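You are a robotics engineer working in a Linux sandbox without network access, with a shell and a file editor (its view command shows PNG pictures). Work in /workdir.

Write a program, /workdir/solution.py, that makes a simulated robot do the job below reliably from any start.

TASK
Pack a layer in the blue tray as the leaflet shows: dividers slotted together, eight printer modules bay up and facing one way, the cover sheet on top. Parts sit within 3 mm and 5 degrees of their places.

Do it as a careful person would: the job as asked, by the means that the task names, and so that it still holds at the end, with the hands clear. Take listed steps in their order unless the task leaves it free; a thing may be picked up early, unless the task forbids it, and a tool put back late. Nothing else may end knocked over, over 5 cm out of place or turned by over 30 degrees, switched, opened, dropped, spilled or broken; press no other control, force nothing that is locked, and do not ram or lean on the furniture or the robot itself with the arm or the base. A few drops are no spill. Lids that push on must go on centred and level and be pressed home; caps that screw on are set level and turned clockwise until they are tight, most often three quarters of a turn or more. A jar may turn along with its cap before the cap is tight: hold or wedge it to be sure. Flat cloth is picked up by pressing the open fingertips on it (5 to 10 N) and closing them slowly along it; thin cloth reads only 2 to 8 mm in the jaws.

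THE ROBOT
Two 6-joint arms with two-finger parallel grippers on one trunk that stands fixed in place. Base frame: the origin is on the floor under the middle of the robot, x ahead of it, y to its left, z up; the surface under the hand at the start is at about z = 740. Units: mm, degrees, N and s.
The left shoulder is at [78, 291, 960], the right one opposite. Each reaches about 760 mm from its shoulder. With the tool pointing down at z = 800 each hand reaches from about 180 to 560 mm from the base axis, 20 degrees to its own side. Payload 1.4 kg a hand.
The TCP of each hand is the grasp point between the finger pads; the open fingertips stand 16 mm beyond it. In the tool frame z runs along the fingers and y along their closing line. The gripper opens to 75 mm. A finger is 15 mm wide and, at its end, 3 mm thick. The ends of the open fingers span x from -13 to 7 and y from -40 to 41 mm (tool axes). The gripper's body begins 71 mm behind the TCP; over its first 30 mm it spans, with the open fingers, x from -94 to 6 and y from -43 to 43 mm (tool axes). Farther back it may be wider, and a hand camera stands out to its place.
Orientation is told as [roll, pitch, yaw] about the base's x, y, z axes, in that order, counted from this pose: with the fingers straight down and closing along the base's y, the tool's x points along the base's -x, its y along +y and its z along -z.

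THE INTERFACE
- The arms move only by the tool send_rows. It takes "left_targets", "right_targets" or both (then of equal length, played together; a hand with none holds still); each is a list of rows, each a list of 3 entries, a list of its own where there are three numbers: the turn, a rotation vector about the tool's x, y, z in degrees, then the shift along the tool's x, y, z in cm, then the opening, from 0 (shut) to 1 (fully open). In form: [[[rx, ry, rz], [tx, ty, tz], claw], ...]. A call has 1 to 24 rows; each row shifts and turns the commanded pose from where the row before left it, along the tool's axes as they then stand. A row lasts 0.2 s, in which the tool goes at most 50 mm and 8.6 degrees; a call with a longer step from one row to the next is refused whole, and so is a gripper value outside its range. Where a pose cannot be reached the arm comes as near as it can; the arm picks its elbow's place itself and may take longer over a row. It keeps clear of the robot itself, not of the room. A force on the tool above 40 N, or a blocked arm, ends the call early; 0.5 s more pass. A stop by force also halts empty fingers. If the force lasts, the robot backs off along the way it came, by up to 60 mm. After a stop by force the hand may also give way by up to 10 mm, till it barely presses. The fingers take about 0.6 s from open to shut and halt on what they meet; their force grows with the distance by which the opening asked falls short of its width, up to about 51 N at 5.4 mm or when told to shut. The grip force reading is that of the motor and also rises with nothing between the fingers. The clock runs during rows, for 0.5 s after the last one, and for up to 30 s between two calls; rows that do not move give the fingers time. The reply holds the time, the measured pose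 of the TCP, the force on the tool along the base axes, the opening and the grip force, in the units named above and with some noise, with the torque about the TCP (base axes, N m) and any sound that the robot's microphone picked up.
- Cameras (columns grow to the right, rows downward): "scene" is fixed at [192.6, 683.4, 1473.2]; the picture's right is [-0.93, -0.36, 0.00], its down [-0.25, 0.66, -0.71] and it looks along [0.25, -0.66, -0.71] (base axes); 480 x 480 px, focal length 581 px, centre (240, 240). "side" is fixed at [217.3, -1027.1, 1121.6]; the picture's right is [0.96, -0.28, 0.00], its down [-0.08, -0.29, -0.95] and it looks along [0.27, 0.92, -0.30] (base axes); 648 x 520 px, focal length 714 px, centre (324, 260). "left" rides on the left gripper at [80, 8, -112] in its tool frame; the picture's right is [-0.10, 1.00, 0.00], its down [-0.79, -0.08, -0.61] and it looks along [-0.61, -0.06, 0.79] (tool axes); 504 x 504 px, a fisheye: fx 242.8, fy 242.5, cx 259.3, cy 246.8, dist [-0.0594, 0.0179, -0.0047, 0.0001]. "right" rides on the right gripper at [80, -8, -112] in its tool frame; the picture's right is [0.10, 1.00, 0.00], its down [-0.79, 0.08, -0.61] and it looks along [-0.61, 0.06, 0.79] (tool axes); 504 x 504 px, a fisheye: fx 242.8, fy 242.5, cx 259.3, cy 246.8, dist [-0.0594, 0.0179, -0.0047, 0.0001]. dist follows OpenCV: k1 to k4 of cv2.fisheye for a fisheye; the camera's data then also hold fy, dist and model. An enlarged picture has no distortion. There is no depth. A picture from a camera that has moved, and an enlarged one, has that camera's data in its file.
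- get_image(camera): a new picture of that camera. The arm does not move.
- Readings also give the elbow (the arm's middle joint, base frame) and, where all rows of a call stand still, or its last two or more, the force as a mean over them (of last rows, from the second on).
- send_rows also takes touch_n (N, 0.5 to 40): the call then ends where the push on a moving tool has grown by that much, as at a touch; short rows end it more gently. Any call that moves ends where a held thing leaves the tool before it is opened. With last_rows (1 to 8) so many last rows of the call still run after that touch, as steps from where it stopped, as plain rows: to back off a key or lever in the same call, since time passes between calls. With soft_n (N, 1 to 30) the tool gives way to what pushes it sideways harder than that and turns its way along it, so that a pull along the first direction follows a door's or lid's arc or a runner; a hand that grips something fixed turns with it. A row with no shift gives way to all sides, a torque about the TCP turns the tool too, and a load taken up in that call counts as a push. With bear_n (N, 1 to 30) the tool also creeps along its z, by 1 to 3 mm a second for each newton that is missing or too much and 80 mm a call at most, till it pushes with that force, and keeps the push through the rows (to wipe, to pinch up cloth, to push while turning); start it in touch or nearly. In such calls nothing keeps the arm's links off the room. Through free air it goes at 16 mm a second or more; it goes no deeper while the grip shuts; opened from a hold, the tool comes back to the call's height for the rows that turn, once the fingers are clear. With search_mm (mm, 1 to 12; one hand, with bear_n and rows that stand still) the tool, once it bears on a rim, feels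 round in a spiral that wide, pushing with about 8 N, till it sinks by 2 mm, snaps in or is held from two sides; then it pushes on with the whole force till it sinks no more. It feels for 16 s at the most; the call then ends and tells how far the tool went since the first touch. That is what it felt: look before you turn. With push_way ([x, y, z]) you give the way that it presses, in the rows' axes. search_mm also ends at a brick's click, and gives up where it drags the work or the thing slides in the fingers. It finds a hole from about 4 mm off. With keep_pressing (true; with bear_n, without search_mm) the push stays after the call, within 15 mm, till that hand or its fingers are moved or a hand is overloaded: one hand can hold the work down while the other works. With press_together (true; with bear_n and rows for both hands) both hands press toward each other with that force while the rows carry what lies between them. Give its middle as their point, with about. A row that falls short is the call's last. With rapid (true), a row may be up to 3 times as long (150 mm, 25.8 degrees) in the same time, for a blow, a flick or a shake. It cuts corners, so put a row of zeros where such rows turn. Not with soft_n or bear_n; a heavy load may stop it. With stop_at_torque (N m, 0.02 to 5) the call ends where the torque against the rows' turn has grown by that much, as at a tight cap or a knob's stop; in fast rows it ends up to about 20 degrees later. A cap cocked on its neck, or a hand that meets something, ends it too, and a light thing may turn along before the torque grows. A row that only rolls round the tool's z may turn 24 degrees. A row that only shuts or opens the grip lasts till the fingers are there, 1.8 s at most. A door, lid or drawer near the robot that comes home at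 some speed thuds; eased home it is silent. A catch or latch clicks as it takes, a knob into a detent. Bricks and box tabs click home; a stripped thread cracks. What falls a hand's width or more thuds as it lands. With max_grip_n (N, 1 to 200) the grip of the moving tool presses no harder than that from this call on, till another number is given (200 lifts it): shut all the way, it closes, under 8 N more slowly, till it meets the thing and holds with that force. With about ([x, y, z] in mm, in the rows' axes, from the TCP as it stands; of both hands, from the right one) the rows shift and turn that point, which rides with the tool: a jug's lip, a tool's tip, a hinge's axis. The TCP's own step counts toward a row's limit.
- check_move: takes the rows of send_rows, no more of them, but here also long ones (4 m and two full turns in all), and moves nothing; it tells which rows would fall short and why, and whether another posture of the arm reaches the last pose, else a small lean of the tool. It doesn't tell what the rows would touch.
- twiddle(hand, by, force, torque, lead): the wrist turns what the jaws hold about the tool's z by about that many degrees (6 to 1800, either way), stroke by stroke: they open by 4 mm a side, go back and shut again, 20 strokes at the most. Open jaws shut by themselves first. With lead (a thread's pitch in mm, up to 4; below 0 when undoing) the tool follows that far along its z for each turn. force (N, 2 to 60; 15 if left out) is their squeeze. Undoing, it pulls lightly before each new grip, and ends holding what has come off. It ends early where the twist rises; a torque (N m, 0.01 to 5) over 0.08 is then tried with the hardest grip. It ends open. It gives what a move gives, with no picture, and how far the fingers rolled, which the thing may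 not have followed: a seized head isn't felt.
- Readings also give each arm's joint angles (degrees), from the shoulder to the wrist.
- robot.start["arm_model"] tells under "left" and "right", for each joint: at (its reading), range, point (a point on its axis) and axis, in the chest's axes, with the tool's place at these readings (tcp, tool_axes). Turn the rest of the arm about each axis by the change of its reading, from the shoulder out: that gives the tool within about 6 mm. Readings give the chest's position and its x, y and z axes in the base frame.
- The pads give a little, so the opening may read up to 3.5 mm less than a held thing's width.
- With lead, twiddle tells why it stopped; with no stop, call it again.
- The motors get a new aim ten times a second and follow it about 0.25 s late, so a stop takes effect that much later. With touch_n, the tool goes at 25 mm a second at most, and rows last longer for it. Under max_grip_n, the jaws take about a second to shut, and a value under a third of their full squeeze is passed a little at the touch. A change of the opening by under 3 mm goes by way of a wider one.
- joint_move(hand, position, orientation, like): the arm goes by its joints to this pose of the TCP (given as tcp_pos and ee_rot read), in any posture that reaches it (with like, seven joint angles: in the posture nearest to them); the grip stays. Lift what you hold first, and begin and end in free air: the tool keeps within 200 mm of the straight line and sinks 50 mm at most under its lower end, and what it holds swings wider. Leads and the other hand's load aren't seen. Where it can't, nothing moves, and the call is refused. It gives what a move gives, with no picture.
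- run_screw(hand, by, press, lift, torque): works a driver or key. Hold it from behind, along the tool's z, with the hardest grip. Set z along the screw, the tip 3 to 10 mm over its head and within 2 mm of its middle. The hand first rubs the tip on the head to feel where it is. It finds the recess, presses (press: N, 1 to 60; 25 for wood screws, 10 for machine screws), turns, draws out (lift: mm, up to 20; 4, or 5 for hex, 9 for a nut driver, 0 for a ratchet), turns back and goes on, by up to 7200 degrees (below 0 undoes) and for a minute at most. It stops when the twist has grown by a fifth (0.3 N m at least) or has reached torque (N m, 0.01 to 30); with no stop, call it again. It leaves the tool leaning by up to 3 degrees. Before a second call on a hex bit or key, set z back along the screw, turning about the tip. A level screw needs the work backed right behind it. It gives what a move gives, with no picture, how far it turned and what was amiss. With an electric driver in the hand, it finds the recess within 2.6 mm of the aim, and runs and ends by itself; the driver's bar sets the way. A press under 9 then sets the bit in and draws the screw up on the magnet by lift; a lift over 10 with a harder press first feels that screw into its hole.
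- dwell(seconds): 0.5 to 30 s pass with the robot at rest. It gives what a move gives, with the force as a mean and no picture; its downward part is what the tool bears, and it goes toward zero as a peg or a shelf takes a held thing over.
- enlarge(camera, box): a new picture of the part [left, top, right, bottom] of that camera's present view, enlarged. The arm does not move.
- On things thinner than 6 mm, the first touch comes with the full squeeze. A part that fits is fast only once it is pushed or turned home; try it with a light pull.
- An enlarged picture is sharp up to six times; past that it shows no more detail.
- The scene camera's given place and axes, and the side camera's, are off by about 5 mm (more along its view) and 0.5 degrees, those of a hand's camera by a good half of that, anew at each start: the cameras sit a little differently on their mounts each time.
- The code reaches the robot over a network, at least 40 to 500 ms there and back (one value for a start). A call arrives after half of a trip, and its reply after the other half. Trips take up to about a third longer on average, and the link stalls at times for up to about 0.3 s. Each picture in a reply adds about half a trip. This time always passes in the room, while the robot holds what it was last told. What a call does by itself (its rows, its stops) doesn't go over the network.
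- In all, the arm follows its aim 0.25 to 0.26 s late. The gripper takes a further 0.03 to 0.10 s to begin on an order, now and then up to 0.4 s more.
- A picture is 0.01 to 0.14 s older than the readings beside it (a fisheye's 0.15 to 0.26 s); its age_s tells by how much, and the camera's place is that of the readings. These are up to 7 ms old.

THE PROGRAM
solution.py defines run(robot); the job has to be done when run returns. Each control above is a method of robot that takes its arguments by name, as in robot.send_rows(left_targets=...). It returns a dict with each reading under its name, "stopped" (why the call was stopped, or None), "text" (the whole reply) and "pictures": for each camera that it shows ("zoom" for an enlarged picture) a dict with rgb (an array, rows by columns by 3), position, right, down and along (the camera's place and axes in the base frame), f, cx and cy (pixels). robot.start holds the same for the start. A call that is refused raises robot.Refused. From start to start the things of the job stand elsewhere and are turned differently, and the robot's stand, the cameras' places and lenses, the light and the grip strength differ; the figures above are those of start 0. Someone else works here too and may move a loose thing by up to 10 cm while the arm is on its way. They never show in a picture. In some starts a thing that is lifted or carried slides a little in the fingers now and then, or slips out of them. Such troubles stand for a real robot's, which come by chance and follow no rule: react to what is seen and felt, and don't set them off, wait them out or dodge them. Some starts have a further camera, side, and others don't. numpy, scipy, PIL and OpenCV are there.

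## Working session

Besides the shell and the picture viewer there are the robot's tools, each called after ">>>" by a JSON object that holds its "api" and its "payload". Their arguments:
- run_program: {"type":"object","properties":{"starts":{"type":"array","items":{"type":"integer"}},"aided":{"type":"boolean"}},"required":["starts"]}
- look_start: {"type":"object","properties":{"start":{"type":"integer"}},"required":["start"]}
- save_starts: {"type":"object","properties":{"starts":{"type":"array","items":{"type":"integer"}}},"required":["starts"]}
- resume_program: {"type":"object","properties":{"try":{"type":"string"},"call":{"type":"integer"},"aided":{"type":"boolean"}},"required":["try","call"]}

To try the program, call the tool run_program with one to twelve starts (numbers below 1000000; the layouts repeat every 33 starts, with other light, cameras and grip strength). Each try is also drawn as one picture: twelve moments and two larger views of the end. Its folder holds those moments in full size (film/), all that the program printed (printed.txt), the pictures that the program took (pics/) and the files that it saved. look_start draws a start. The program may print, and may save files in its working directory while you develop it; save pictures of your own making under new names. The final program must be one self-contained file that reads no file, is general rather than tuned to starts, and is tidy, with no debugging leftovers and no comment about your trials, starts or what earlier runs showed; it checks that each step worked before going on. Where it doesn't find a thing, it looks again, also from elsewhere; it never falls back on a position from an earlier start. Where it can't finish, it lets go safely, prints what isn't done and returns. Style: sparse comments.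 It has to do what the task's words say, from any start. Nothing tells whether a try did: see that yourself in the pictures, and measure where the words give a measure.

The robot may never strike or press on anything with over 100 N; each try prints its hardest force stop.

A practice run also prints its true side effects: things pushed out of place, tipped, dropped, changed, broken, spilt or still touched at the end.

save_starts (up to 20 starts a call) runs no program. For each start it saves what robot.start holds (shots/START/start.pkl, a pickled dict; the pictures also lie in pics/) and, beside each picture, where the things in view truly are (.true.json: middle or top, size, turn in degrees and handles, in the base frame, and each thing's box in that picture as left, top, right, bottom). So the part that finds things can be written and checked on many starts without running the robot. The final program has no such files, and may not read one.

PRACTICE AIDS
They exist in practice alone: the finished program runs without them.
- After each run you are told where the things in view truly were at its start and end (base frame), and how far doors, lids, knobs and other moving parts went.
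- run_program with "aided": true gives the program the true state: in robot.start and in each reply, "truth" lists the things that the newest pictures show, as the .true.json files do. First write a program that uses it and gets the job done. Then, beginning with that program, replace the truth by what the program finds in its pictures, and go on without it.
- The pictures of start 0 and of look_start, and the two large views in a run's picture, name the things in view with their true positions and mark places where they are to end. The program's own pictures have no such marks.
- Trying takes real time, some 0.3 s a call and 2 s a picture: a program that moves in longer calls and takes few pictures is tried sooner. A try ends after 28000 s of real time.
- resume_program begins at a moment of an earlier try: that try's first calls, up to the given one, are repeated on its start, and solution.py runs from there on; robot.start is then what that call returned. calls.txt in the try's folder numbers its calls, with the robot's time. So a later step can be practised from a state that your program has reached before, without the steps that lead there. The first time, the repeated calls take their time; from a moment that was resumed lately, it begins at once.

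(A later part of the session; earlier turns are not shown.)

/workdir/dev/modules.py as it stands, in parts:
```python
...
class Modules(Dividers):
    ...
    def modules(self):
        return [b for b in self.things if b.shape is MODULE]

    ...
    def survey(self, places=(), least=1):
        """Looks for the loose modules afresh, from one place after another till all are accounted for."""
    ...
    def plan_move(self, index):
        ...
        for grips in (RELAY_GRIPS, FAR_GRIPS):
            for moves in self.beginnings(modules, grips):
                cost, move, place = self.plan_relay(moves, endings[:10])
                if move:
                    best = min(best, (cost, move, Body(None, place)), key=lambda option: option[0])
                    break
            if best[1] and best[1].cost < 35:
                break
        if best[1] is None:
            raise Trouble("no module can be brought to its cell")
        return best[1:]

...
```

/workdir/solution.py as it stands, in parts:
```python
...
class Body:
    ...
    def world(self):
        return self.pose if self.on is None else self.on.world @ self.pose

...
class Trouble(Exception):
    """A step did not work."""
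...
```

```bash
cd /workdir; cat dev/arm.py dev/eyes.py
```

```text
from shapes import *  # dev

MOUNTS = {"right": frame([80.1, -7.85, -111.0], turn([-30.58, -27.72, 81.08])),
          "left": frame([80.07, 7.82, -110.46], turn([-28.46, -31.36, 91.75]))}
OPENING = 75.0
CLEAR, ARMS_APART = TABLE + 55, 165.0
HULL = np.vstack([box((-7, 6), (-41, 41), (16,)), box((-50, 6), (-52, 52), (-32,)), box((-96, 8), (-50, 50), (-66, -170)),
                  box((72, 100), (-22, 22), (-134, -106))])
# Per joint, in degrees: its dead band, its least sure step, and the scatter of a step.
FRICTION = np.array([0.36, 0.92, 0.47, 0.66, 0.64, 0.5])
LEAST_STEP = np.array([0.05, 0.1, 0.3, 0.3, 0.05, 0.05])
SCATTER = np.array([0.06, 0.14, 0.18, 0.18, 0.07, 0.07])
# Arm model: joint offsets, sag per N m, backlash, and a twist of the tool.
MODEL_MEAN = np.r_[np.zeros(6), 0, 0.05, 0.05, 0.35, 0, 0, 0.12, 0, 0, 0.04, 0.12, 0.05, np.zeros(6)]
MODEL_SIGMA = np.r_[1, 1.5, 1.5, 1.5, 1.5, 1.5, 1e-3, 0.04, 0.04, 0.3, 0.4, 1e-3, 0.04, 1e-3, 1e-3, 0.04, 0.05, 0.03,
                    0.7, 0.7, 0.7, 0.3, 0.3, 0.3]


class Trouble(Exception):
    """A step did not work."""


class Floor:
    """A map of where the table is bare, and of how far each spot is from large things that the job does not know."""
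    middle, reach, cell = np.array([500.0, 50.0]), 550, 5.0

    def __init__(self):
        size = round(2 * self.reach / self.cell) + 1
        self.bare, self.seen = np.zeros((2, size, size), np.uint8)
        self.headroom = np.full((size, size), 99.0)

    def index(self, points):
        index = np.round((points[..., :2] - self.middle + self.reach) / self.cell).astype(int)
        return tuple(np.clip(index, 0, len(self.bare) - 1).T[::-1])

    def cramps(self, points, height):
        """Whether any of the points is over such a thing at less than this height."""
        return bool((self.headroom[self.index(points[points[:, 2] < TABLE + height])] < 8).any())


def overreach(step):
    """How far past its dead band a joint is aimed when it moves by a step: it creeps a little before that."""
    step = np.clip(step, 0.02, 50)
    return step + 0.15 * np.log(-np.expm1(-step / 0.15))


def gauge(spot, tolerance, slant=(0, 0)):
    """Turns a twist of the tool into errors at a spot, in tolerances; a shift along the slant counts as height."""
    shear = np.eye(6)
    shear[:2, 2] = np.negative(slant)
    return shear @ adjoint(inv(spot)) / np.array(tolerance, float)[:, None]


def gravity_torque(side, q):
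    shoulder, elbow, joint4, wrist, T = chain(side, q)
    masses = np.array([1.47, 0.98, 0.47, 0.4, 0.65])
    centres = np.array([(shoulder + elbow) / 2, (elbow + joint4) / 2, wrist, wrist, apply(T, [-38, 0, -90])])
    axes = jacobian(side, q)[3:].T
    torque = np.zeros(6)
    for j, point in enumerate((shoulder, elbow, joint4, wrist)):
        lever = masses[j:] @ (centres[j:] - point)
        torque[j + 1] = 9.81e-3 * (lever[0] * axes[j + 1, 1] - lever[1] * axes[j + 1, 0])
    return torque


class Arm:
    """One arm, driven in joint space with its friction and its calibration allowed for."""

    def __init__(self, robot, side, floor):
        self.robot, self.side, self.floor = robot, side, floor
        self.model, self.drift = MODEL_MEAN.copy(), np.eye(4)
        self.play, self.bias, self.friction = np.zeros(6), np.zeros(6), FRICTION.copy()
        self.q = read_joints(side, robot.start)
        self.aim, self.claw, self.synced, self.swaying = self.q.copy(), 1.0, False, False
        self.hand = Body(PALM, np.eye(4))
        self.camera = Body(None, MOUNTS[side], self.hand)
        self.fingers = [Body(FINGERS[s], np.eye(4), self.hand) for s in (-1, 1)]
        self.lens = View(robot.start["pictures"][side], self.camera)
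        self.held = self.taken_at = self.taken_from = self.partner = None
        self.take(robot.start)

    @property
    def pose(self):
        return self.hand.pose

    @property
    def riders(self):
        return [self.hand] + self.fingers + ([self.held] if self.held else [])

    def take(self, reply):
        q = read_joints(self.side, reply)
        self.play = np.clip(self.play + (q - self.q) / 0.13, -1, 1)
        self.q, self.width = q, float(reply[self.side + "_width"])
        self.reply = reply  # dev
        for s, finger in zip((-1, 1), self.fingers):
            finger.pose = frame([0, s * self.width / 2, 0])
        self.correct(self.drift)

    def correct(self, drift):
        """Sets the local correction between the arm's model and where the camera finds the hand."""
        self.drift = drift
        self.hand.pose = drift @ self.tool(self.q, self.play)

    def settle(self):
        """Keeps the hand where a fit has put it."""
        self.drift = self.pose @ inv(self.tool(self.q, self.play))

    def slack(self, q, play):
        """The true joint angles less the read ones are this matrix times the model."""
        torque = gravity_torque(self.side, q)
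        flank = np.clip(play - torque / 0.08, -1, 1)
        return np.hstack([np.eye(6), np.diag(torque), -np.diag(flank), np.zeros((6, 6))])

    def tool(self, q, play):
        return fk(self.side, q + self.slack(q, play) @ self.model) @ twist(self.model[18:])

    def joints(self, T, room=0.0):
        """The joint readings at which the tool is at T; None where it is out of reach."""
        true = ik(self.side, inv(self.drift) @ T @ inv(twist(self.model[18:])))
        if true is None:
            return None
        play = np.clip(self.play + (true - self.q - self.slack(self.q, self.play) @ self.model) / 0.3, -1, 1)
        q = true - self.slack(true, play) @ self.model
        return q if margin(q) > room and stand_gap(self.side, fk(self.side, q)) > 3 + room else None

    def gap(self, path, partner_joints):
        other = skeleton(self.partner.side, partner_joints)
        return min(apart(skeleton(self.side, q), other) for q in path)

    def hull(self, T):
        return apply(T, HULL if self.held is None else np.vstack([HULL, apply(self.held.pose, self.held.shape.bounds)]))

    def lowest(self, T):
        return float(self.hull(T)[:, 2].min())

    def sees(self, T, points, rim):
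        """Which points the camera shows with the tool at T, past the fingers and so many pixels inside the picture's rim."""
        uv = self.lens.project(apply(inv(T @ self.camera.pose), points))
        return self.lens.inside(uv, rim) & (uv[:, 1] < 240)

    def sync(self):
        """Makes the commanded pose known, by commanding the present one."""
        T = fk(self.side, self.q)
        angles = Rotation.from_matrix(T[:3, :3] @ DOWN).as_euler("xyz", degrees=True)
        self.aim = self.q.copy()
        self.take(self.robot.joint_move(hand=self.side, position=T[:3, 3].tolist(), orientation=angles.tolist()))
        self.synced = self.swaying = True

    def send(self, aims, give=9.0):
        """Plays joint aims as rows; raises Trouble if the arm is stopped, or a joint falls short by more than give."""
        rows, last = [], self.aim
        for q in aims:
            for parts in range(1, 40):
                frames = [fk(self.side, last + (q - last) * i / parts) for i in range(parts + 1)]
                steps = [untwist(inv(a) @ b) for a, b in zip(frames, frames[1:])]
                if all(np.linalg.norm(s[:3]) < 49 and np.linalg.norm(s[3:]) < 8.5 for s in steps):
                    break
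            rows += [[s[3:].tolist(), (s[:3] / 10).tolist(), self.claw] for s in steps]
            last = q
        self.aim = last.copy()
        for i in range(0, len(rows), 24):
            reply = self.robot.send_rows(**{self.side + "_targets": rows[i:i + 24]})
            self.take(reply)
            self.partner.take(reply)
            self.swaying = True
            if reply["stopped"]:
                note("STOPPED", reply["text"])  # dev
                self.aim, self.synced = self.q.copy(), False
                raise Trouble(f"the {self.side} arm was stopped: {reply['stopped']}")
        astray = np.linalg.norm(untwist(inv(fk(self.side, self.aim)) @ fk(self.side, self.q)))
        if np.abs(self.q - self.aim).max() > give and astray > 3 * give:
            note("FAR", self.q - self.aim, reply["text"])  # dev
            self.synced = False
            raise Trouble(f"the {self.side} arm fell short")

    def follow(self, path, free=True):
        """Leads each joint along the path by its friction; at rest the aims sit amid the dead bands."""
        aims, start, last, way, run = [], self.q, self.q, np.zeros(6), np.zeros(6)
        for q in path:
            step, lead = q - last, self.friction.copy()
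            lead[1] *= 0.25 + gravity_torque(self.side, q)[1] / 11
            heading = np.where(np.abs(step) > 0.04, np.sign(step), way)
            run, way = np.where(heading == way, run, 0) + step * heading, heading
            if not aims and np.abs(step).max() < 3:
                aims.append(last + self.bias + 0.7 * lead * way)
            aims.append(q + self.bias + way * (lead + overreach(run) - np.clip(run, 0.02, 50)))
            last = q
        self.send(aims + [aims[-1], last + self.bias], 4.5 if free else 9.0)
        self.play = np.where(run > 0.3, way, self.play)
        self.correct(self.drift)
        trace(self.side, len(path), free, start, last, self.q, way, self.bias, self.friction)  # dev
        if free:
            run = np.minimum(run, 5)
            short = np.clip(overreach(run) - overreach(run + (self.q - last) * way), -0.6, 0.6) * np.abs(way)
            creep = (self.q - start) * (way == 0)
            creep = np.clip(creep - np.clip(creep, -0.06, 0.06), -0.3, 0.3)
            self.bias = np.clip(self.bias + 0.33 * short * way - 1.2 * creep, -0.9, 0.9)
            self.friction = np.clip(self.friction + 0.15 * short - 0.3 * np.abs(creep), 0.5 * FRICTION, 1.7 * FRICTION)

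    def line(self, *goals, step=12.0, free=True):
        """Moves the tool along straight lines."""
        path, last = [], self.pose
        for T in goals:
            d = untwist(inv(last) @ T)
            n = math.ceil(max(np.linalg.norm(d[:3]) / step, np.linalg.norm(d[3:]) / min(7, step / 2), 1e-6))
            path += [self.joints(between(last, T, (i + 1) / n)) for i in range(n)]
            last = T
        if any(q is None for q in path):
            raise Trouble(f"a place is out of the {self.side} arm's reach")
        self.follow(path, free)

    def response(self):
        """The tool's twist per degree of each joint."""
        return np.kron(np.eye(2), self.pose[:3, :3].T) @ jacobian(self.side, self.q)

    def step(self, step, free=True):
        play = np.where(step == 0, self.play, np.sign(step))
        self.follow([self.q + step + (self.slack(self.q, self.play) - self.slack(self.q, play)) @ self.model], free)

    def nudge(self, miss, scale, free=True):
        """A small move that makes up what is missing on a gauge, by those joints whose stick and slip matters least."""
        J, best = scale @ self.response(), (np.inf, None)
        for used in itertools.product((False, True), repeat=6):
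            used = np.array(used)
            A, step = J[:, used], np.zeros(6)
            step[used] = np.linalg.solve(A.T @ A + 0.05 * np.eye(used.sum()), A.T @ miss)
            step = np.where(used, np.sign(step) * np.maximum(np.abs(step), LEAST_STEP), 0)
            cost = ((miss - J @ step) ** 2).sum() + ((A * SCATTER[used]) ** 2).sum()
            if used.any() and cost < best[0]:
                best = cost, step
        before, q = self.pose, self.q  # dev
        self.step(best[1], free)
        note("      nudge", best[1], "did", self.q - q, "miss", miss, "->", miss - scale @ untwist(inv(before) @ self.pose))  # dev

    def trim(self, T, scale, tries=5, free=True):
        """Brings the tool to T, within the tolerances of a gauge."""
        for _ in range(tries):
            miss = untwist(inv(self.pose) @ T)
            if np.abs(scale @ miss).max() < 1:
                return
            if np.linalg.norm(miss) > 9:
                self.line(T, free=free)
            else:
                self.nudge(scale @ miss, scale, free)

    def above(self, T, least=40.0):
        """The pose from which the tool comes down to T: clear of all that stands on the table."""
        rise = max(least, CLEAR - self.lowest(T))
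        return frame([*(-0.4 * rise * T[:2, 2]), rise]) @ T

    def rise(self):
        rise = CLEAR - self.lowest(self.pose)
        while rise > 3:
            for outward in (0, -0.5, 0.5, -1.5):
                T = frame(rz(self.q[0]) @ [outward * rise, 0, rise]) @ self.pose
                if self.joints(T, 1) is not None:
                    return self.line(T, free=False)
            rise -= 5

    def arc(self, goal, arch):
        """Even steps in joint space to a goal, with the shoulder raised on the way; the tool's poses along them."""
        for count in itertools.count(math.ceil(max(np.abs(goal - self.q).max() / 7, 1e-6))):
            path = [self.q + (goal - self.q) * s - [0, arch * math.sin(math.pi * s), 0, 0, 0, 0] for s in np.linspace(0, 1, count + 1)]
            poses = [fk(self.side, q) for q in path]
            steps = [untwist(inv(a) @ b) for a, b in zip(poses, poses[1:])]
            if all(np.linalg.norm(s[:3]) < 40 and np.linalg.norm(s[3:]) < 7.5 for s in steps):
                return path[1:], [self.drift @ self.tool(q, self.play) for q in path[1:]]

    def route(self, goal):
        """A way to a goal, arched where it would sink or pass low over tall things."""
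        level = min(self.lowest(self.pose), self.lowest(self.drift @ self.tool(goal, self.play)), CLEAR + 20) - 3
        best = np.inf, None
        for arch in range(0, 32, 2):
            path, poses = self.arc(goal, arch)
            sunk = max(level - min(map(self.lowest, poses)), 0)
            cramped = np.mean([self.floor.cramps(self.hull(T), 140) for T in poses])
            cost = 100 * sunk + 50 * cramped + 0.5 * arch + 1000 * (arch > 0 and min(q[1] for q in path) < Q_LOW[1] + 2)
            best = min(best, (cost, path), key=lambda option: option[0])
            if best[0] <= 0.5 * arch + 1:
                break
        note("      route arch", (best[0], arch, cramped)) if arch else None  # dev
        return best[1]

    def travel(self, T, insist=True):
        """Rises clear of the table and goes to the tool pose T, round the stand, with the other arm out of the way."""
        self.rise()
        if not self.synced:
            self.sync()
        if np.linalg.norm(T[:3, 3] - self.pose[:3, 3]) > 120:
            self.correct(np.eye(4))
        goal = self.joints(T)
        if goal is None:
            raise Trouble(f"a place is out of the {self.side} arm's reach")
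        path = self.route(goal)
        if insist and self.gap(path, self.partner.q) < ARMS_APART:
            self.partner.park(False)
        if min(stand_gap(self.side, fk(self.side, q)) for q in path) < 2:
            note("detour")  # dev
            self.follow(self.route(np.r_[(self.q[0] + goal[0]) / 2, 25, 85, 70, 0, (self.q[5] + goal[5]) / 2]))
            path = self.route(goal)
        self.follow(path)

    def park(self, insist=True):
        sign = 1 if self.side == "left" else -1
        T = pointing([300, 450 * sign, 970], 25 * sign)
        if np.linalg.norm(self.pose[:3, 3] - T[:3, 3]) > 30:
            self.travel(T, insist)

    def jaws(self, width):
        self.claw = float(np.clip(width / OPENING, 0, 1))
        self.send([self.aim])

    def grasp(self, body, pose):
        """Notes that a body now rides in the fingers at a pose."""
        self.held, self.taken_at, self.taken_from = body, self.pose, body.on
        body.pose, body.on = pose, self.hand

    def release(self, width, onto=None):
        self.follow([self.q], free=False)
        self.held.put_on(onto)
        self.held = None
        self.jaws(width)

    def put_back(self):
        """Sets what is held down where it was taken."""
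        if np.linalg.norm(untwist(inv(self.pose) @ self.taken_at)) > 35:
            self.travel(self.above(self.taken_at))
        self.line(self.taken_at, step=6, free=False)
        self.release(self.width + 14, self.taken_from)
        self.line(lifted(self.pose, 20), step=6, free=False)

    def picture(self, points=None, pad=0.05):
        """The hand camera's whole view, or its enlarged part that holds the points (base frame)."""
        if self.swaying:
            time.sleep(0.45)
            self.swaying = False
        if points is None:
            self.lens = View(self.robot.get_image(camera=self.side)["pictures"][self.side], self.camera)
            return self.lens
        X = apply(inv(self.camera.world), points)
        slopes = np.clip(X[:, :2] / np.maximum(X[:, 2:], 1), -1.3, 1.3)
        middle, half = (slopes.min(0) + slopes.max(0)) / 2, max(np.ptp(slopes, axis=0).max() / 2 + pad, 0.18)
        uv = np.clip(self.lens.project(np.array([(middle[0] + s * half, middle[1], 1) for s in (-1, 0, 1)])), 6, 497)
        row = (uv[:, 1].min() + uv[:, 1].max()) / 2
        part = [round(v) for v in (uv[0, 0], row - 5, uv[2, 0], row + 5)]
        return View(self.robot.enlarge(camera=self.side, box=part)["pictures"]["zoom"], self.camera, self.lens.mat)

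    def closeup(self, body):
        return [self.picture(), self.picture(body.corners, 0.1)]


def calibrate(sightings, arms, tray):
    """Fits the arm models and the tray's place to sightings (arm, joints, play, tray in the tool frame, spread)."""
    slots = {arm.side: slice(6 + 24 * i, 30 + 24 * i) for i, arm in enumerate(arms)}
    weight = 1 / np.r_[100, 100, 1e-3, 1e-3, 1e-3, 30, np.tile(MODEL_SIGMA, len(arms))] ** 2
    for step in range(8):
        H = np.diag(weight)
        g = weight * np.concatenate([np.zeros(6)] + [MODEL_MEAN - arm.model for arm in arms])
        misses = []
        for arm, q, play, seen, spread in sightings:
            T, slack = arm.tool(q, play), arm.slack(q, play)
            to_tray = adjoint(inv(seen))
            J = np.zeros((6, len(weight)))
            J[:, :6] = np.eye(6)
            moves = np.kron(np.eye(2), T[:3, :3].T) @ jacobian(arm.side, q + slack @ arm.model) @ slack
            J[:, slots[arm.side]] = -to_tray @ (moves + np.eye(6, 24, 18))
            e = untwist(inv(tray.pose) @ T @ seen)
            W = np.linalg.inv(spread + to_tray @ np.diag([0.4] * 3 + [0.03] * 3) @ to_tray.T)
            misses.append(math.sqrt(e @ W @ e / 6))
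            W /= 1 + (misses[-1] / 2) ** 2 * (step > 1)
            H += J.T @ W @ J
            g += J.T @ W @ e
        delta = np.linalg.solve(H, g)
        tray.pose = tray.pose @ twist(delta[:6])
        for arm in arms:
            arm.model += delta[slots[arm.side]]
    return np.array(misses)
from find import *  # dev

HAND_SIGMA = (1.5, 1.5, 2.0, 0.4, 0.4, 0.3)
WATCHER_SIGMA = (6, 6, 6, 1.5, 1.5, 1.5)
WIDE, NEAR, FINE = (20, 14, 9, 5, 3, 1.8, 1.2), (8, 5, 3, 1.8, 1.2), (3, 1.8, 1.2, 1.2)
TIPS = frame([0, 0, 16])


def flat(shift, yaw):
    """The sigma of a thing that may only slide on the table."""
    return shift, shift, 0, 0, 0, yaw


def facing(T, like):
    """T, turned by half a turn if that brings its y axis nearer to a direction."""
    return T @ frame(R=rz(180 * (T[:2, 1] @ like[:2] < 0)))


def pinch(tip, yaw=0.0, tilt=0.0, lean=0.0):
    """The tool frame that puts the fingertips at a point."""
    return pointing(tip, yaw, tilt, lean) @ inv(TIPS)


def comfort(arm, *poses):
    """How far the arm stays from its limits at these tool poses; below zero out of reach."""
    room = 90.0
    for T in poses:
        q = arm.joints(T)
        if q is None:
            return -1.0
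        room = min(room, margin(q), (q[2] - Q_LOW[2]) / 3, stand_gap(arm.side, fk(arm.side, q)))
    return room


class Scene:
    """The arms, and what is known of the things on the table."""

    def __init__(self, robot):
        self.robot, self.floor = robot, Floor()
        self.left, self.right = self.arms = Arm(robot, "left", self.floor), Arm(robot, "right", self.floor)
        self.left.partner, self.right.partner = self.right, self.left
        self.things, self.stand, self.tray = [], Body(STAND, np.eye(4)), None

    def study(self, views, free, radii=NEAR, tag=""):
        """Fits the free bodies (body: sigma) to the views; these may be hands, whose local correction then follows."""
        parts = [b for arm in self.arms for b in [arm.hand] + arm.fingers]
        measured = [b for b in free if b not in parts]
        measured += [b for b in self.things if b.on in measured and b not in free and (b.shape in (LONG, SHORT) or b.shaded)]
        bodies = self.things + parts + [self.stand] + [b for b in measured if b not in self.things]
        before = {b: b.pose.copy() for b in free}  # dev
        fit(views, bodies, measured, {b: np.array(sigma, float) for b, sigma in free.items()}, radii)
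        for arm in self.arms:
            arm.settle()
        n = keep(tag, views, bodies, before, {b: np.array(s, float) for b, s in free.items()}, measured, radii, q=[a.q for a in self.arms], width=[a.width for a in self.arms])  # dev
        note(f"look {n} {tag}", *[f"\n      {NAMES[id(b.shape)]} {b.shares}/{b.seen} moved {untwist(inv(before[b]) @ b.pose)} sd {b.spread}" for b in free])  # dev

    def credible(self, view, body):
        """Whether a fit can count: a module's bay must be dark, and the tray in which it lies must fit too."""
        if body.shape is not MODULE or body in (self.left.held, self.right.held):
            return body.seen > 25
        bay = apply(body.world, [0, -6, 8])
        dark = overhead(view, [], bay, 15, bay[2], 3.0)[0]["dark"].mean()
        note("      bay", dark) if dark < 0.8 else None  # dev
        return body.seen > 25 and (dark > 0.7 if body.on is None else dark > 0.55 and self.tray.score > 0.55)

    def choose(self, views, body, guesses, free, radii, least, enough=0.0, tag=""):
        """Fits from guesses of a body's pose, and keeps the best result if it scores at least so much."""
        before = best = {b: (b.pose, b.shares) for b in free}
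        for guess in guesses:
            for b in free:
                b.pose = guess if b is body else before[b][0]
            self.study(views, free, radii, tag)
            if body.score > least and self.credible(views[-1], body):
                least, best = body.score, {b: (b.pose, b.shares) for b in free}
                if body.score > enough:
                    break
        for b in free:
            b.pose, b.shares = best[b]
        for arm in self.arms:
            arm.settle()
        return best is not before

    def search(self, arm, view, shape, top, centre, reach, count=1):
        return locate(view, arm.riders, shape, top, centre, reach, count)

    def relocate(self, arm, body, top, sigma=HAND_SIGMA, least=0.48):
        """Finds a thing that stands level where it was, or near there, in a new picture; tells whether it did."""
        view = arm.picture()

        def guesses():
            yield body.pose
            for _, T in self.search(arm, view, body.shape, top, body.pose[:2, 3], 150, 2):
                yield facing(T, body.pose[:2, 1])
        return self.choose([view], body, guesses(), {body: flat(10, 3), arm.hand: sigma}, WIDE, least, 0.72, "find")

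    def look_for(self, arm, body, top, name):
        for shift, azimuth, distance, elevation in ((0, None, 300, 70), (70, 150, 380, 60), (-70, 210, 380, 60)):
            self.vantage(arm, body.pose[:3, 3] + [0, shift, 0], distance, elevation, azimuth)
            if self.relocate(arm, body, top, least=0.55):
                return
        raise Trouble(f"the {name} was not found")

    def vantage(self, arm, target, distance, elevation, azimuth=None, beside=None):
        """Brings the camera to look at a point, as nearly from the given side as it can, beside postures of the other arm."""
        if azimuth is None:
            away = root(arm.side) - target
            azimuth = math.degrees(math.atan2(away[1], away[0]))
        options = itertools.product((0, -30, 40, 80, 130, 200), (0, -8, 8, -16, 16, -30), (0, -10, 10, -20, 20, -35, 35, -50, 50))
        weights = np.array([0.25, 1, 0.5] if beside is None else [0.08, 1, 1])
        for dd, de, da in sorted(options, key=lambda o: np.linalg.norm(o * weights)):
            eye = target + rz(azimuth + da) @ ry(-elevation - de) @ [distance + dd, 0, 0]
            T = pointing(eye, azimuth + da + 180, 66 - elevation - de) @ frame(-arm.camera.pose[:3, 3])
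            q = arm.joints(T, 7)
            if q is not None and q[2] > 30 and arm.lowest(T) > CLEAR and (beside is None or arm.partner.gap(beside, q) > ARMS_APART + 25):
                note("vantage", arm.side, distance + dd, elevation + de, azimuth + da)  # dev
                return arm.travel(T, beside is None)
        raise Trouble(f"the {arm.side} arm finds no place to look from")

    def overlook(self, points):
        """Brings a free hand's camera as steeply over points in the tray as it can get; returns its arm."""
        rng, best = np.random.default_rng(1), (np.inf, None, None)
        for arm in [arm for arm in self.arms if arm.held is None] * 4000:
            elevation, distance = rng.uniform(40, 80), rng.uniform(180, 280)
            eye = points.mean(0) + rz(rng.uniform(110, 250)) @ ry(-elevation) @ [distance, 0, 0]
            T = pointing(eye, rng.uniform(-130, 130), rng.uniform(-5, 40), rng.uniform(-20, 20)) @ frame(-arm.camera.pose[:3, 3])
            q = ik(arm.side, T)
            if margin(q) > 10 and q[2] > 36 and arm.sees(T, points, 70).all() and stand_gap(arm.side, T) > 25:
                cost = abs(70 - elevation) + 0.05 * distance + 0.06 * np.abs(q - arm.q).max()
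                if cost < best[0] and arm.lowest(T) > CLEAR and apply(inv(self.tray.pose), arm.hull(T))[:, 1].max() < 190:
                    best = cost, arm, T
                    chosen = elevation, distance, q  # dev
        _, arm, T = best
        if arm is None:
            raise Trouble("the tray cannot be seen from above")
        note("overlook", arm.side, *chosen)  # dev
        arm.travel(T)
        return arm

    def sight_fingers(self, arm):
        """Finds where the camera sits relative to the fingers."""
        arm.picture()
        view = arm.picture(apply(arm.pose, box((-6, 6), (-44, 44), (-15, 16))))
        fit([view], arm.fingers, arm.fingers, {arm.camera: np.array([3, 3, 3, 0.3, 0.3, 0.3])}, (6, 4, 2.5, 1.5, 0.8, 0.6))
        note("fingers", arm.side, untwist(inv(MOUNTS[arm.side]) @ arm.camera.pose), [f.shares for f in arm.fingers])  # dev

    def viewpoints(self, arm, count):
        """Widely different tool poses from which the arm sees the tray."""
        rng, options = np.random.default_rng(1), []
        x, y = self.tray.pose[:2, 3]
        corners = apply(self.tray.pose, box((-165, 0, 165), (-71, 71), (22,)))
        for _ in range(4000):
            place = [rng.uniform(250, x), y + rng.uniform(-200, 420), rng.uniform(850, 950)]
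            T = pointing(place, rng.uniform(-130, 130), rng.uniform(-5, 35), rng.uniform(-25, 25))
            q = ik(arm.side, T)
            if margin(q) > 10 and q[2] > 34 and abs(q[0]) < 62 and stand_gap(arm.side, T) > 25:
                clear = arm.sees(T, corners, 25) & (np.linalg.norm(corners - apply(T, arm.camera.pose[:3, 3]), axis=1) < 530)
                if clear.sum() >= 5:
                    options.append(q)
        chosen, scale = [arm.q], np.array([1.5, 1, 1, 1, 1, 0.35])
        while options and len(chosen) <= count:
            gaps = [min(np.linalg.norm((q - c) * scale) for c in chosen) for q in options]
            chosen.append(options.pop(int(np.argmax(gaps))))
        tour = [chosen.pop(0)]
        while chosen:
            tour.append(chosen.pop(int(np.argmin([np.abs(q - tour[-1]).max() for q in chosen]))))
        return [fk(arm.side, q) for q in tour[1:]]

    def sight_tray(self, arm, centre, reach):
        """The empty tray as the arm sees it from where it stands; None if unseen."""
        view = arm.picture()
        merit, T = self.search(arm, view, TRAY, TABLE + 22, centre, reach)[0]
        tray = Body(TRAY, facing(T, [1, 0]))
        self.study([view], {tray: (20, 20, 15, 4, 4, 5)}, WIDE, "tray")
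        return tray if merit > 0.5 and tray.score > 0.52 and tray.seen > 100 else None

    def calibrate_arms(self):
        """Finds the tray, and fits both arms' models to its looks from many postures."""
        sightings = []
        for arm in self.arms:
            arm.sync()
        for arm, first in ((self.right, pointing([370, -190, 960], 0, 25)), (self.left, pointing([380, 120, 960], -40, 20))):
            arm.partner.park(False)
            arm.travel(first)
            self.sight_fingers(arm)
            for shift in ((0, 0), (60, 70), (0, -90), (-40, 90)):
                if self.tray is None:
                    arm.travel(frame([*shift, 0]) @ first)
                    self.tray = self.sight_tray(arm, (500, -180), 270)
            if self.tray is None:
                raise Trouble("the tray was not found")
            self.tray.pose = level(self.tray.pose, TABLE)
            for T in self.viewpoints(arm, 7):
                arm.travel(T)
                tray = self.sight_tray(arm, self.tray.pose[:2, 3], 130)
                if tray:
                    sightings.append((arm, arm.q, arm.play, inv(arm.pose) @ tray.pose, tray.cov))
                    misses = calibrate(sightings, self.arms, self.tray)
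                    arm.correct(np.eye(4))
            note("calibrated", arm.side, misses, "\n", arm.model, self.tray.pose[:3, 3], yaw_of(self.tray.pose))  # dev
        self.things.append(self.tray)
```

```bash
cd /workdir; cat dev/strips.py dev/find.py; python dev/lint.py | grep -v "unused local"; python -c "
import ast;ast.parse(open('solution.py').read());print('ok')"; tail -3 solution.py
```

```text
from eyes import *  # dev

RIM, SEAT = 22.5, 15.0
SEATS = [frame([0, 0, SEAT])] + [frame([x, 0, SEAT], rz(90)) for x in (0, 82, -82)]
STRIP_IN_HAND = (3, 0.4, 2, 1, 1.5, 0.3)
PINCH_GAUGE = gauge(TIPS, (2.5, 1.2, 1.5, 1.5, 1.5, 0.7))


class Dividers(Scene):
    """Slots the dividers into the tray."""

    def __init__(self, robot):
        super().__init__(robot)
        self.rack, self.shove_left = None, 41.0

    def find_rack(self):
        self.rack = Body(RACK, self.tray.pose @ frame([0, -165, 0]))
        strips = [Body(SHORT if i else LONG, frame([0, 45 - 30 * i, 16]), self.rack) for i in range(4)]
        self.things = [b for b in self.things if b.shape not in (RACK, LONG, SHORT)] + [self.rack] + strips
        self.look_for(self.right, self.rack, TABLE + 13, "rack")
        note("rack", versus(self.rack, "rack"))  # dev

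    def plan_divider(self, strip, seat, shove=(0, 0, 0), pull=(0, 0, 0)):
        """The best (merit, grip, lean in the rack) for a divider, were the rack shoved and the tray pulled so."""
        arm, best = self.right, (-99.0, None, 0)
        spots = (0, -41, 41, -62, 62) if strip.shape is LONG else (-22,)
        for x, tilt, flip in itertools.product(spots, range(-20, 45, 5), (0, 180)):
            grip = frame(R=rz(flip)) @ pinch([x, 0, 1], 0, tilt)
            ends = [frame(pull) @ self.tray.pose @ seat @ frame(R=rz(turned)) @ grip for turned in (0, 180)]
            there = max(comfort(arm, T, lifted(T, 45)) for T in ends)
            for lean in (0, 5, -5, 9, -9, 13, -13) if there > 4 else ():
                T = frame(shove) @ strip.world @ frame(R=rx(lean)) @ grip
                room = min(there, comfort(arm, T, lifted(T, 60)))
                merit = 3 * min(room, 10) + 0.5 * min(room, 25) - 0.25 * abs(tilt - 5) - 0.08 * abs(x + 20) - abs(lean)
                if room > 4 and merit > best[0]:
                    best = merit, grip, lean
                if room >= min(there, 12):
                    break
        return best

    def slide(self, arm, shift):
        """Drags what the fingers hold over the table, aiming beyond by what the wrist gives."""
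        goal, lead = frame(shift) @ arm.pose, np.zeros(3)
        for _ in range(3):
            arm.line(frame(lead) @ goal, step=4, free=False)
            left = (goal[:3, 3] - arm.pose[:3, 3]) * [1, 1, 0]
            note("slide", shift, left)  # dev
            if np.linalg.norm(left) < 4:
                break
            lead = np.clip(lead + left, -25, 25)

    def draw_tray(self):
        """Draws the tray nearer by its wall, where the long divider's seat is beyond the arm's reach."""
        arm, strip = self.right, next(b for b in self.things if b.shape is LONG)
        way = (root("right") - self.tray.pose[:3, 3]) * [1, 1, 0]
        way /= np.linalg.norm(way)
        pull = next((d for d in range(0, 36, 5) if self.plan_divider(strip, SEATS[0], pull=d * way)[0] > 20), 36)
        note("pull", pull)  # dev
        if not pull:
            return
        grips = [frame([x, -70, 0], rz(flip)) @ pinch([0, 0, 13], 0, tilt) for x in (25, 45) for flip in (0, 180) for tilt in (0, 15)]
        grip = max(grips, key=lambda G: comfort(arm, self.tray.pose @ G, lifted(self.tray.pose @ G, 50)))
        arm.jaws(24)
        arm.travel(arm.above(self.tray.pose @ grip))
        if not self.relocate(arm, self.tray, TABLE + 22):
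            raise Trouble("the tray was lost from sight")
        arm.line(lifted(self.tray.pose @ grip, 16), self.tray.pose @ grip, step=8)
        arm.jaws(0)
        before = arm.pose
        if arm.width > 1:
            self.slide(arm, max(pull, 15) * way)
        self.tray.pose = level(arm.pose @ inv(before) @ self.tray.pose, TABLE)
        arm.follow([arm.q], free=False)
        arm.jaws(20)
        arm.line(lifted(arm.pose, 25), free=False)

    def needed_shove(self):
        """How far the rack has to go from the stand for its last divider to come within reach."""
        last = [b for b in self.things if b.on is self.rack][-1]
        shove = 0
        while shove < self.shove_left and self.plan_divider(last, SEATS[-1], shove=(shove, 0, 0))[0] < 22:
            shove += 6
        return min(shove, self.shove_left)

    def pick_divider(self, strip, seat):
        """Pinches a divider and draws it out of the rack."""
        arm, rack = self.right, self.rack
        arm.jaws(OPENING)
        for attempt in range(4):
            _, grip, lean = self.plan_divider(strip, seat)
            if grip is None:
                self.look_for(arm, rack, TABLE + 13, "rack")
                raise Trouble("a divider is out of reach")
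            taken, before = frame(R=rx(lean)) @ grip, rack.pose
            arm.travel(lifted(strip.world @ taken, 60))
            if not self.relocate(arm, rack, TABLE + 13):
                self.look_for(arm, rack, TABLE + 13, "rack")
            elif np.linalg.norm(untwist(inv(before) @ rack.pose)) < 10 and comfort(arm, strip.world @ taken) > 3.5:
                break
        else:
            raise Trouble("the rack does not stay in view")
        arm.jaws(22)
        arm.line(lifted(strip.world @ taken, 18))
        self.study([arm.picture()], {rack: flat(2, 0.7), strip: flat(0.7, 0.3), arm.hand: HAND_SIGMA}, FINE, "strip")
        if strip.shares[1] < 0.5:
            raise Trouble("a divider is not in its slot")
        arm.line(strip.world @ taken, step=6)
        arm.trim(strip.world @ taken, PINCH_GAUGE)
        arm.jaws(0)
        x, _, z, _, pitch, _ = untwist(inv(strip.world @ taken) @ arm.pose)
        note("gripped", arm.width, lean, untwist(inv(strip.world @ taken) @ arm.pose))  # dev
        if not 1.0 < arm.width < 6:
            raise Trouble("a divider was missed")
        arm.grasp(strip, inv(grip @ twist([x, 0, z, 0, pitch, 0])))
        shove = self.needed_shove() if strip.shape is SHORT and any(b.on is rack for b in self.things) else 0
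        if shove > 3:
            before, self.shove_left = arm.pose, self.shove_left - shove
            self.slide(arm, np.array([shove, 0, 0]))
            moved = (arm.pose - before)[:3, 3] * [1, 1, 0]
            self.shove_left += shove - moved[0]
            rack.pose, arm.taken_at = frame(moved) @ rack.pose, arm.pose
        arm.line(strip.world @ lifted(inv(strip.pose), 16), step=6, free=False)

    def both_views(self, body):
        return [self.right.picture(), self.left.picture(np.vstack([self.tray.corners, body.corners]))]

    def watch_divider(self, strip, seat, radii=FINE, tag=""):
        """The strip's lower corners, from their places on the rim above the seat, as both cameras show them."""
        views = self.both_views(strip)
        free = {self.tray: flat(3, 1), self.right.hand: HAND_SIGMA, self.left.hand: WATCHER_SIGMA, strip: STRIP_IN_HAND}
        self.study(views, free, radii, tag)
        if strip.score < 0.5:
            slides = [strip.pose @ twist([x, 0, 0, 0, pitch, 0]) for x in (0, 14, -14) for pitch in (0, 4, -4)]
            self.choose(views, strip, slides, {**free, strip: (6, 0.4, 5, 1, 4, 0.3)}, (12,) + NEAR, strip.score, 0.7, "slid")
        if min(self.tray.shares[1], strip.shares[1]) < 0.5:
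            raise Trouble("the divider or the tray was lost from sight")
        note("   ends", tag, self.ends(strip, seat).ravel(), self.tray.shares, strip.shares)  # dev
        return self.ends(strip, seat)

    def ends(self, strip, seat):
        corners = box(strip.shape.bounds[[0, -1], 0], (0,), (-11,))
        return apply(inv(self.tray.pose @ seat) @ strip.world, corners) - corners - [0, 0, RIM - SEAT + 11]

    def swing(self, strip, seat, joint=1):
        """How the strip's lower corners move, in the seat's axes, per degree of a joint."""
        motion = adjoint(inv(strip.pose)) @ self.right.response()[:, joint]
        corners = box(strip.shape.bounds[[0, -1], 0], (0,), (-11,))
        axes = (inv(self.tray.pose @ seat) @ strip.world)[:3, :3]
        return (motion[:3] + np.cross(np.radians(motion[3:]), corners)) @ axes.T

    def dip(self, strip, seat, end, depth):
        """Lowers an end between its ribs by the shoulder alone, whose path has no scatter, wagging it a little."""
        arm, wag = self.right, min(1.2 / abs(self.swing(strip, seat, 5)[end, 1]), 1.3)
        for attempt in range(2):
            height, rate = self.ends(strip, seat)[end, 2], -self.swing(strip, seat)[end, 2]
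            heights = np.linspace(min(height, 1.0), -depth - 2 * attempt, 10)
            arm.follow([arm.q + [0, (height - h) / rate, 0, 0, 0, wag * s]
                        for h, s in zip(heights, (0, 1, 1, -1, -1, 1, 1, -1, -1, 0))], free=False)
            ends = self.watch_divider(strip, seat, NEAR, "dip")[:end + 1]
            if np.abs(ends[:, 1]).max() > 2.5 or ends[0, 0] > 2.8 or ends[end, 2] > 0 > ends[0, 0] + 0.3:
                return False
            if ends[:, 2].max() < -3.2:
                return True
        return False

    def enter_near(self, strip, seat, inset):
        """Tilts the strip and dips its near end between the ribs, inset from the wall."""
        arm, half, hover = self.right, strip.shape.bounds[-1, 0], 3.0
        corner, pitch = frame([-half, 0, -11]), math.degrees(5.5 / half)
        for attempt in range(5):
            motion = self.swing(strip, seat)[0]
            slant = motion[:2] / motion[2]
            place = frame([inset - half + (hover + 1) * slant[0], hover * slant[1], RIM - SEAT + hover], ry(-pitch))
            goal = self.tray.pose @ seat @ place @ inv(corner) @ inv(strip.pose)
            scale = gauge(strip.pose @ corner @ frame(R=ry(pitch)), (0.8, 0.7, 1.6, 2.5, pitch / 6, pitch / 10), slant)
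            note("   steer", inset, slant, scale @ untwist(inv(arm.pose) @ goal))  # dev
            if attempt and np.abs(scale @ untwist(inv(arm.pose) @ goal)).max() < 1.3:
                break
            arm.trim(goal, scale)
            self.watch_divider(strip, seat, tag="steer")
        return self.dip(strip, seat, 0, 7.0)

    def enter_far(self, strip, seat):
        """Slides the near end up to the wall, brings the far end over its ribs, and dips it."""
        half = strip.shape.bounds[-1, 0]
        for attempt in range(4):
            (near, far), motion = self.ends(strip, seat), self.swing(strip, seat)
            slant = motion[1, :2] / motion[1, 2]
            gap, aside = np.array([near[0], far[1]]) - slant * far[2]
            push = gap + 1.8 if gap > (0.3 if attempt else -0.8) else 0.0
            if push == 0 and abs(aside) < 1.0 and far[2] > 0:
                break
            rise = np.clip(far[2], 2, 5) - far[2]
            tolerance = np.array([0.9, 0.5, 1.3, 2.5, 35 / half, 25 / half])
            turns = np.degrees([0, -(rise + 0.5 * (near[2] + 6)), -aside + slant[1] * rise]) / (2 * half)
            miss = np.r_[-push, -aside, rise, turns] / tolerance
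            self.right.nudge(miss, gauge(strip.pose @ frame([half, 0, -11]), tolerance, slant), free=False)
            if self.watch_divider(strip, seat, tag="align")[0, 2] > -2:
                return False
        return self.dip(strip, seat, 1, 8.0)

    def post_watcher(self, place, azimuth, beside):
        """Brings the left camera to where it sees the tray's ends and a place in it, beside postures of the right arm."""
        for elevation in (38, 50, 30):
            self.vantage(self.left, place[:3, 3], 380, elevation, azimuth, beside)
            self.left.picture()
            view = self.left.picture(self.tray.corners, 0.1)
            if self.choose([view], self.tray, [self.tray.pose], {self.tray: flat(3, 1), self.left.hand: WATCHER_SIGMA}, WIDE, 0.4):
                return
        self.look_for(self.left, self.tray, TABLE + 22, "tray")
        raise Trouble("the tray was lost from sight")

    def seat_divider(self, strip, seat):
        arm, inset = self.right, 1.1
        for attempt in range(3):
            turns = [seat @ frame(R=rz(a)) for a in (0, 180)]
            seat, before = max(turns, key=lambda S: comfort(arm, self.tray.pose @ S @ inv(strip.pose))), self.tray.pose
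            arm.travel(self.tray.pose @ seat @ frame([0, 0, 36]) @ inv(strip.pose))
            if not self.relocate(arm, self.tray, TABLE + 22, least=0.2) or self.tray.shares[1] < 0.6:
                self.look_for(arm, self.tray, TABLE + 22, "tray")
            elif np.linalg.norm(untwist(inv(before) @ self.tray.pose)) < 15:
                break
        self.post_watcher(self.tray.pose @ seat, 138 if strip.shape is LONG else 120, [arm.q])
        if self.swing(strip, seat)[:, 0].mean() > 0:
            seat, strip.pose = seat @ frame(R=rz(180)), strip.pose @ frame(R=rz(180))
        for attempt in range(8):
            self.watch_divider(strip, seat, NEAR, "over")
            if not self.enter_near(strip, seat, inset):
                x, y, z = self.ends(strip, seat)[0]
                inset += 0.9 if z > -1.5 and x < 1.5 else -0.7 if x > 2.5 else 0
                note("TRY", NAMES[id(strip.shape)][0] + "0")  # dev
            elif self.enter_far(strip, seat):
                arm.line(self.tray.pose @ seat @ frame([0, 0, -2.5]) @ inv(strip.pose), step=3, free=False)
                ends = self.watch_divider(strip, seat, NEAR, "down") + [0, 0, RIM - SEAT + 11]
                note("TRY", NAMES[id(strip.shape)][0] + "2")  # dev
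                if np.abs(ends).max() < 2.5:
                    return seat
            else: note("TRY", NAMES[id(strip.shape)][0] + "1")  # dev
            arm.line(lifted(arm.pose, 7 - self.ends(strip, seat)[:, 2].min()), step=5, free=False)
        raise Trouble("a divider does not go in")

    def place_divider(self, index):
        arm = self.right
        if arm.held is None:
            strips = [b for b in self.things if b.on is self.rack and b.shape is (SHORT if index else LONG)]
            if not strips:
                raise Trouble("a divider is missing from the rack")
            self.pick_divider(strips[0], SEATS[index])
        strip = arm.held
        seat = self.seat_divider(strip, SEATS[index])
        arm.release(16, self.tray)
        strip.pose = seat
        arm.line(lifted(arm.pose, 30), step=8, free=False)
        note("left", in_tray("divider"))  # dev
from arm import *  # dev


def overhead(view, riders, centre, reach, z, cell):
    """Colour classes on a level grid at height z, and the base position of the grid's first cell."""
    steps = np.arange(-reach, reach + 1e-6, cell)
    X = np.stack(np.broadcast_arrays(centre[0] + steps[None], centre[1] + steps[:, None], z), -1)
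    uv = view.pixels(X)
    hidden = np.zeros(view.rgb.shape[:2], np.uint8)
    for body in riders:
        for part in body.shape.parts:
            spots = np.concatenate([(part[:, None] * s + part[None] * (1 - s)).reshape(-1, 3) for s in (0.25, 0.5)])
            spots = np.clip(view.pixels(apply(body.world, spots)), -3000, 3000)
            cv2.fillConvexPoly(hidden, cv2.convexHull(spots.astype(np.int32)), 1)
    valid = view.inside(uv) & (view.sample(uv, cv2.dilate(hidden, np.ones((7, 7), np.uint8))) == 0)
    rgb = view.sample(uv, view.rgb) * (MAT / view.mat) + 1
    r, g, b = cv2.GaussianBlur(rgb, (0, 0), 0.6).transpose(2, 0, 1)
    blue = ramp(b / g, 1.18, 1.26) * ramp(b / r, 1.35, 1.5) * ramp(b, 40, 70)
    tan = ramp(r / b, 1.1, 1.35) * ramp(r, 45, 75) * ramp(b / g, 0.35, 0.5)
    mat = ramp(g / r, 1.25, 1.5) * ramp(g, 30, 55) * (1 - blue)
    dark = (1 - mat) * (1 - blue) * (1 - tan) * ramp(-g, -150, -95)
    size = 2 * round(6 / cell) + 1
    ridge = cv2.morphologyEx(rgb.min(2).astype(np.float32), cv2.MORPH_TOPHAT, np.ones((size, size), np.uint8))
    white = ramp(ridge, 15, 80) * (1 - tan)
    maps = dict(blue=blue, tan=tan, mat=mat, dark=dark, white=white, seen=valid)
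    return {k: (m * valid).astype(np.float32) for k, m in maps.items()}, X[0, 0]


def band(x, y, near, far):
    return [(-x, x, y + near, y + far), (-x, x, -y - far, -y - near), (x + near, x + far, -y, y), (-x - far, -x - near, -y, y)]


# How things look from above: height of the origin under the top, grid cell, step and period of yaw,
# and (colour, weight, rectangles) terms.
PATTERNS = {
    TRAY: (22, 3.0, 3, 180, [("blue", 1, [(-165, 165, -71, 71)]), ("mat", -1, [(-165, 165, -71, 71)]),
                             ("blue", -0.7, band(165, 71, 3, 30)), ("mat", 0.3, band(165, 71, 3, 30))]),
    COVER: (1.5, 3.0, 3, 180, [("tan", 1.2, [(-170, 170, -76, 76)]), ("tan", -0.8, band(170, 76, 3, 22)),
                               ("tan", -0.4, [(-33, -15, -9, 9), (15, 33, -9, 9)])]),
    LONG: (11, 2.0, 1.5, 180, [("tan", 1.2, [(-162, 162, -2.5, 2.5)]), ("tan", -1, band(162, 3, 3, 22))]),
    SHORT: (11, 2.0, 3, 180, [("tan", 1.2, [(-68, 68, -2.5, 2.5)]), ("tan", -0.7, band(68, 3, 3, 22)),
                              ("tan", -0.6, [(-90, -74, -3, 3), (74, 90, -3, 3)])]),
    RACK: (13, 2.0, 3, 180, [("dark", 1, [(-60, 60, -56, 56)]), ("dark", -0.8, band(60, 56, 3, 16)),
                             ("tan", 0.5, [(-60, 60, y - 5, y + 5) for y in (-45, -15, 15, 45)])]),
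    MODULE: (14, 1.5, 7.5, 360, [("white", 0.8, [(-28, 28, 20.5, 25.5)]), ("white", -0.5, [(-28, 28, -24, 9)]),
                                 ("dark", 0.6, [(-32, 32, -28, 11)]), ("dark", -0.3, band(36, 30, 2, 12))]),
}


def locate(view, riders, shape, top, centre, reach, count=1, apart=40.0):
    """The likeliest level poses of a shape near a place, as (merit, pose), for a given height of its top."""
    drop, cell, step, period, terms = PATTERNS[shape]
    half = math.ceil(max(math.hypot(max(-r[0], r[1]), max(-r[2], r[3])) for _, _, rects in terms for r in rects) / cell)
    maps, corner = overhead(view, riders, centre, cell * (half + round(reach / cell)), top, cell)
    gy, gx = np.mgrid[-half:half + 1, -half:half + 1] * cell
    best = angle = None
    for yaw in np.arange(0, period, step):
        c, s = math.cos(math.radians(yaw)), math.sin(math.radians(yaw))
        x, y = c * gx + s * gy, c * gy - s * gx
        kernels = {}
        for colour, weight, rects in terms:
            mask = sum((x >= r[0]) & (x <= r[1]) & (y >= r[2]) & (y <= r[3]) for r in rects)
            kernels[colour] = kernels.get(colour, 0) + weight * mask / mask.sum()
        merit = sum(cv2.matchTemplate(maps[k], v.astype(np.float32), cv2.TM_CCORR) for k, v in kernels.items())
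        if best is None:
            best, angle = merit, np.zeros_like(merit)
        angle[merit > best] = yaw
        best = np.maximum(best, merit)
    found = []
    for _ in range(count):
        j, i = np.unravel_index(best.argmax(), best.shape)
        found.append((float(best[j, i]), frame(corner + [(i + half) * cell, (j + half) * cell, -drop], rz(angle[j, i]))))
        cv2.circle(best, (int(i), int(j)), round(apart / cell), -1.0, -1)
    return found
unused def _T
unused def __getattr__
unused global _T
unused global NONE
self attrs not stored {'reach', 'cell', 'middle'}
stored never loaded {'reply'}
ok

_DROPS.update(MODULE=(0.3, 3, (2.5, 9)), COVER=(0.6, 1, (2.5, 8)))
_DEV['cap'] = 2000
```

```bash
cd /workdir; python - <<'E'
import sys; sys.path.insert(0,'dev'); from ed import *
sub('modules.py','''        if best[1] is None:
            raise Trouble("no module can''','''        if best[1] is None:
            self.survey([b.world[:2, 3] for b in modules[:1]])
            raise Trouble("no module can''')
E
python build.py extra=x29; python -c "
import ast;ast.parse(open('solution.py').read());print('ok')"; grep -n "no module can" -B3 solution.py
```

```text
ok
1874-                break
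1875-        if best[1] is None:
1876-            self.survey([b.world[:2, 3] for b in modules[:1]])
1877:            raise Trouble("no module can be brought to its cell")
```

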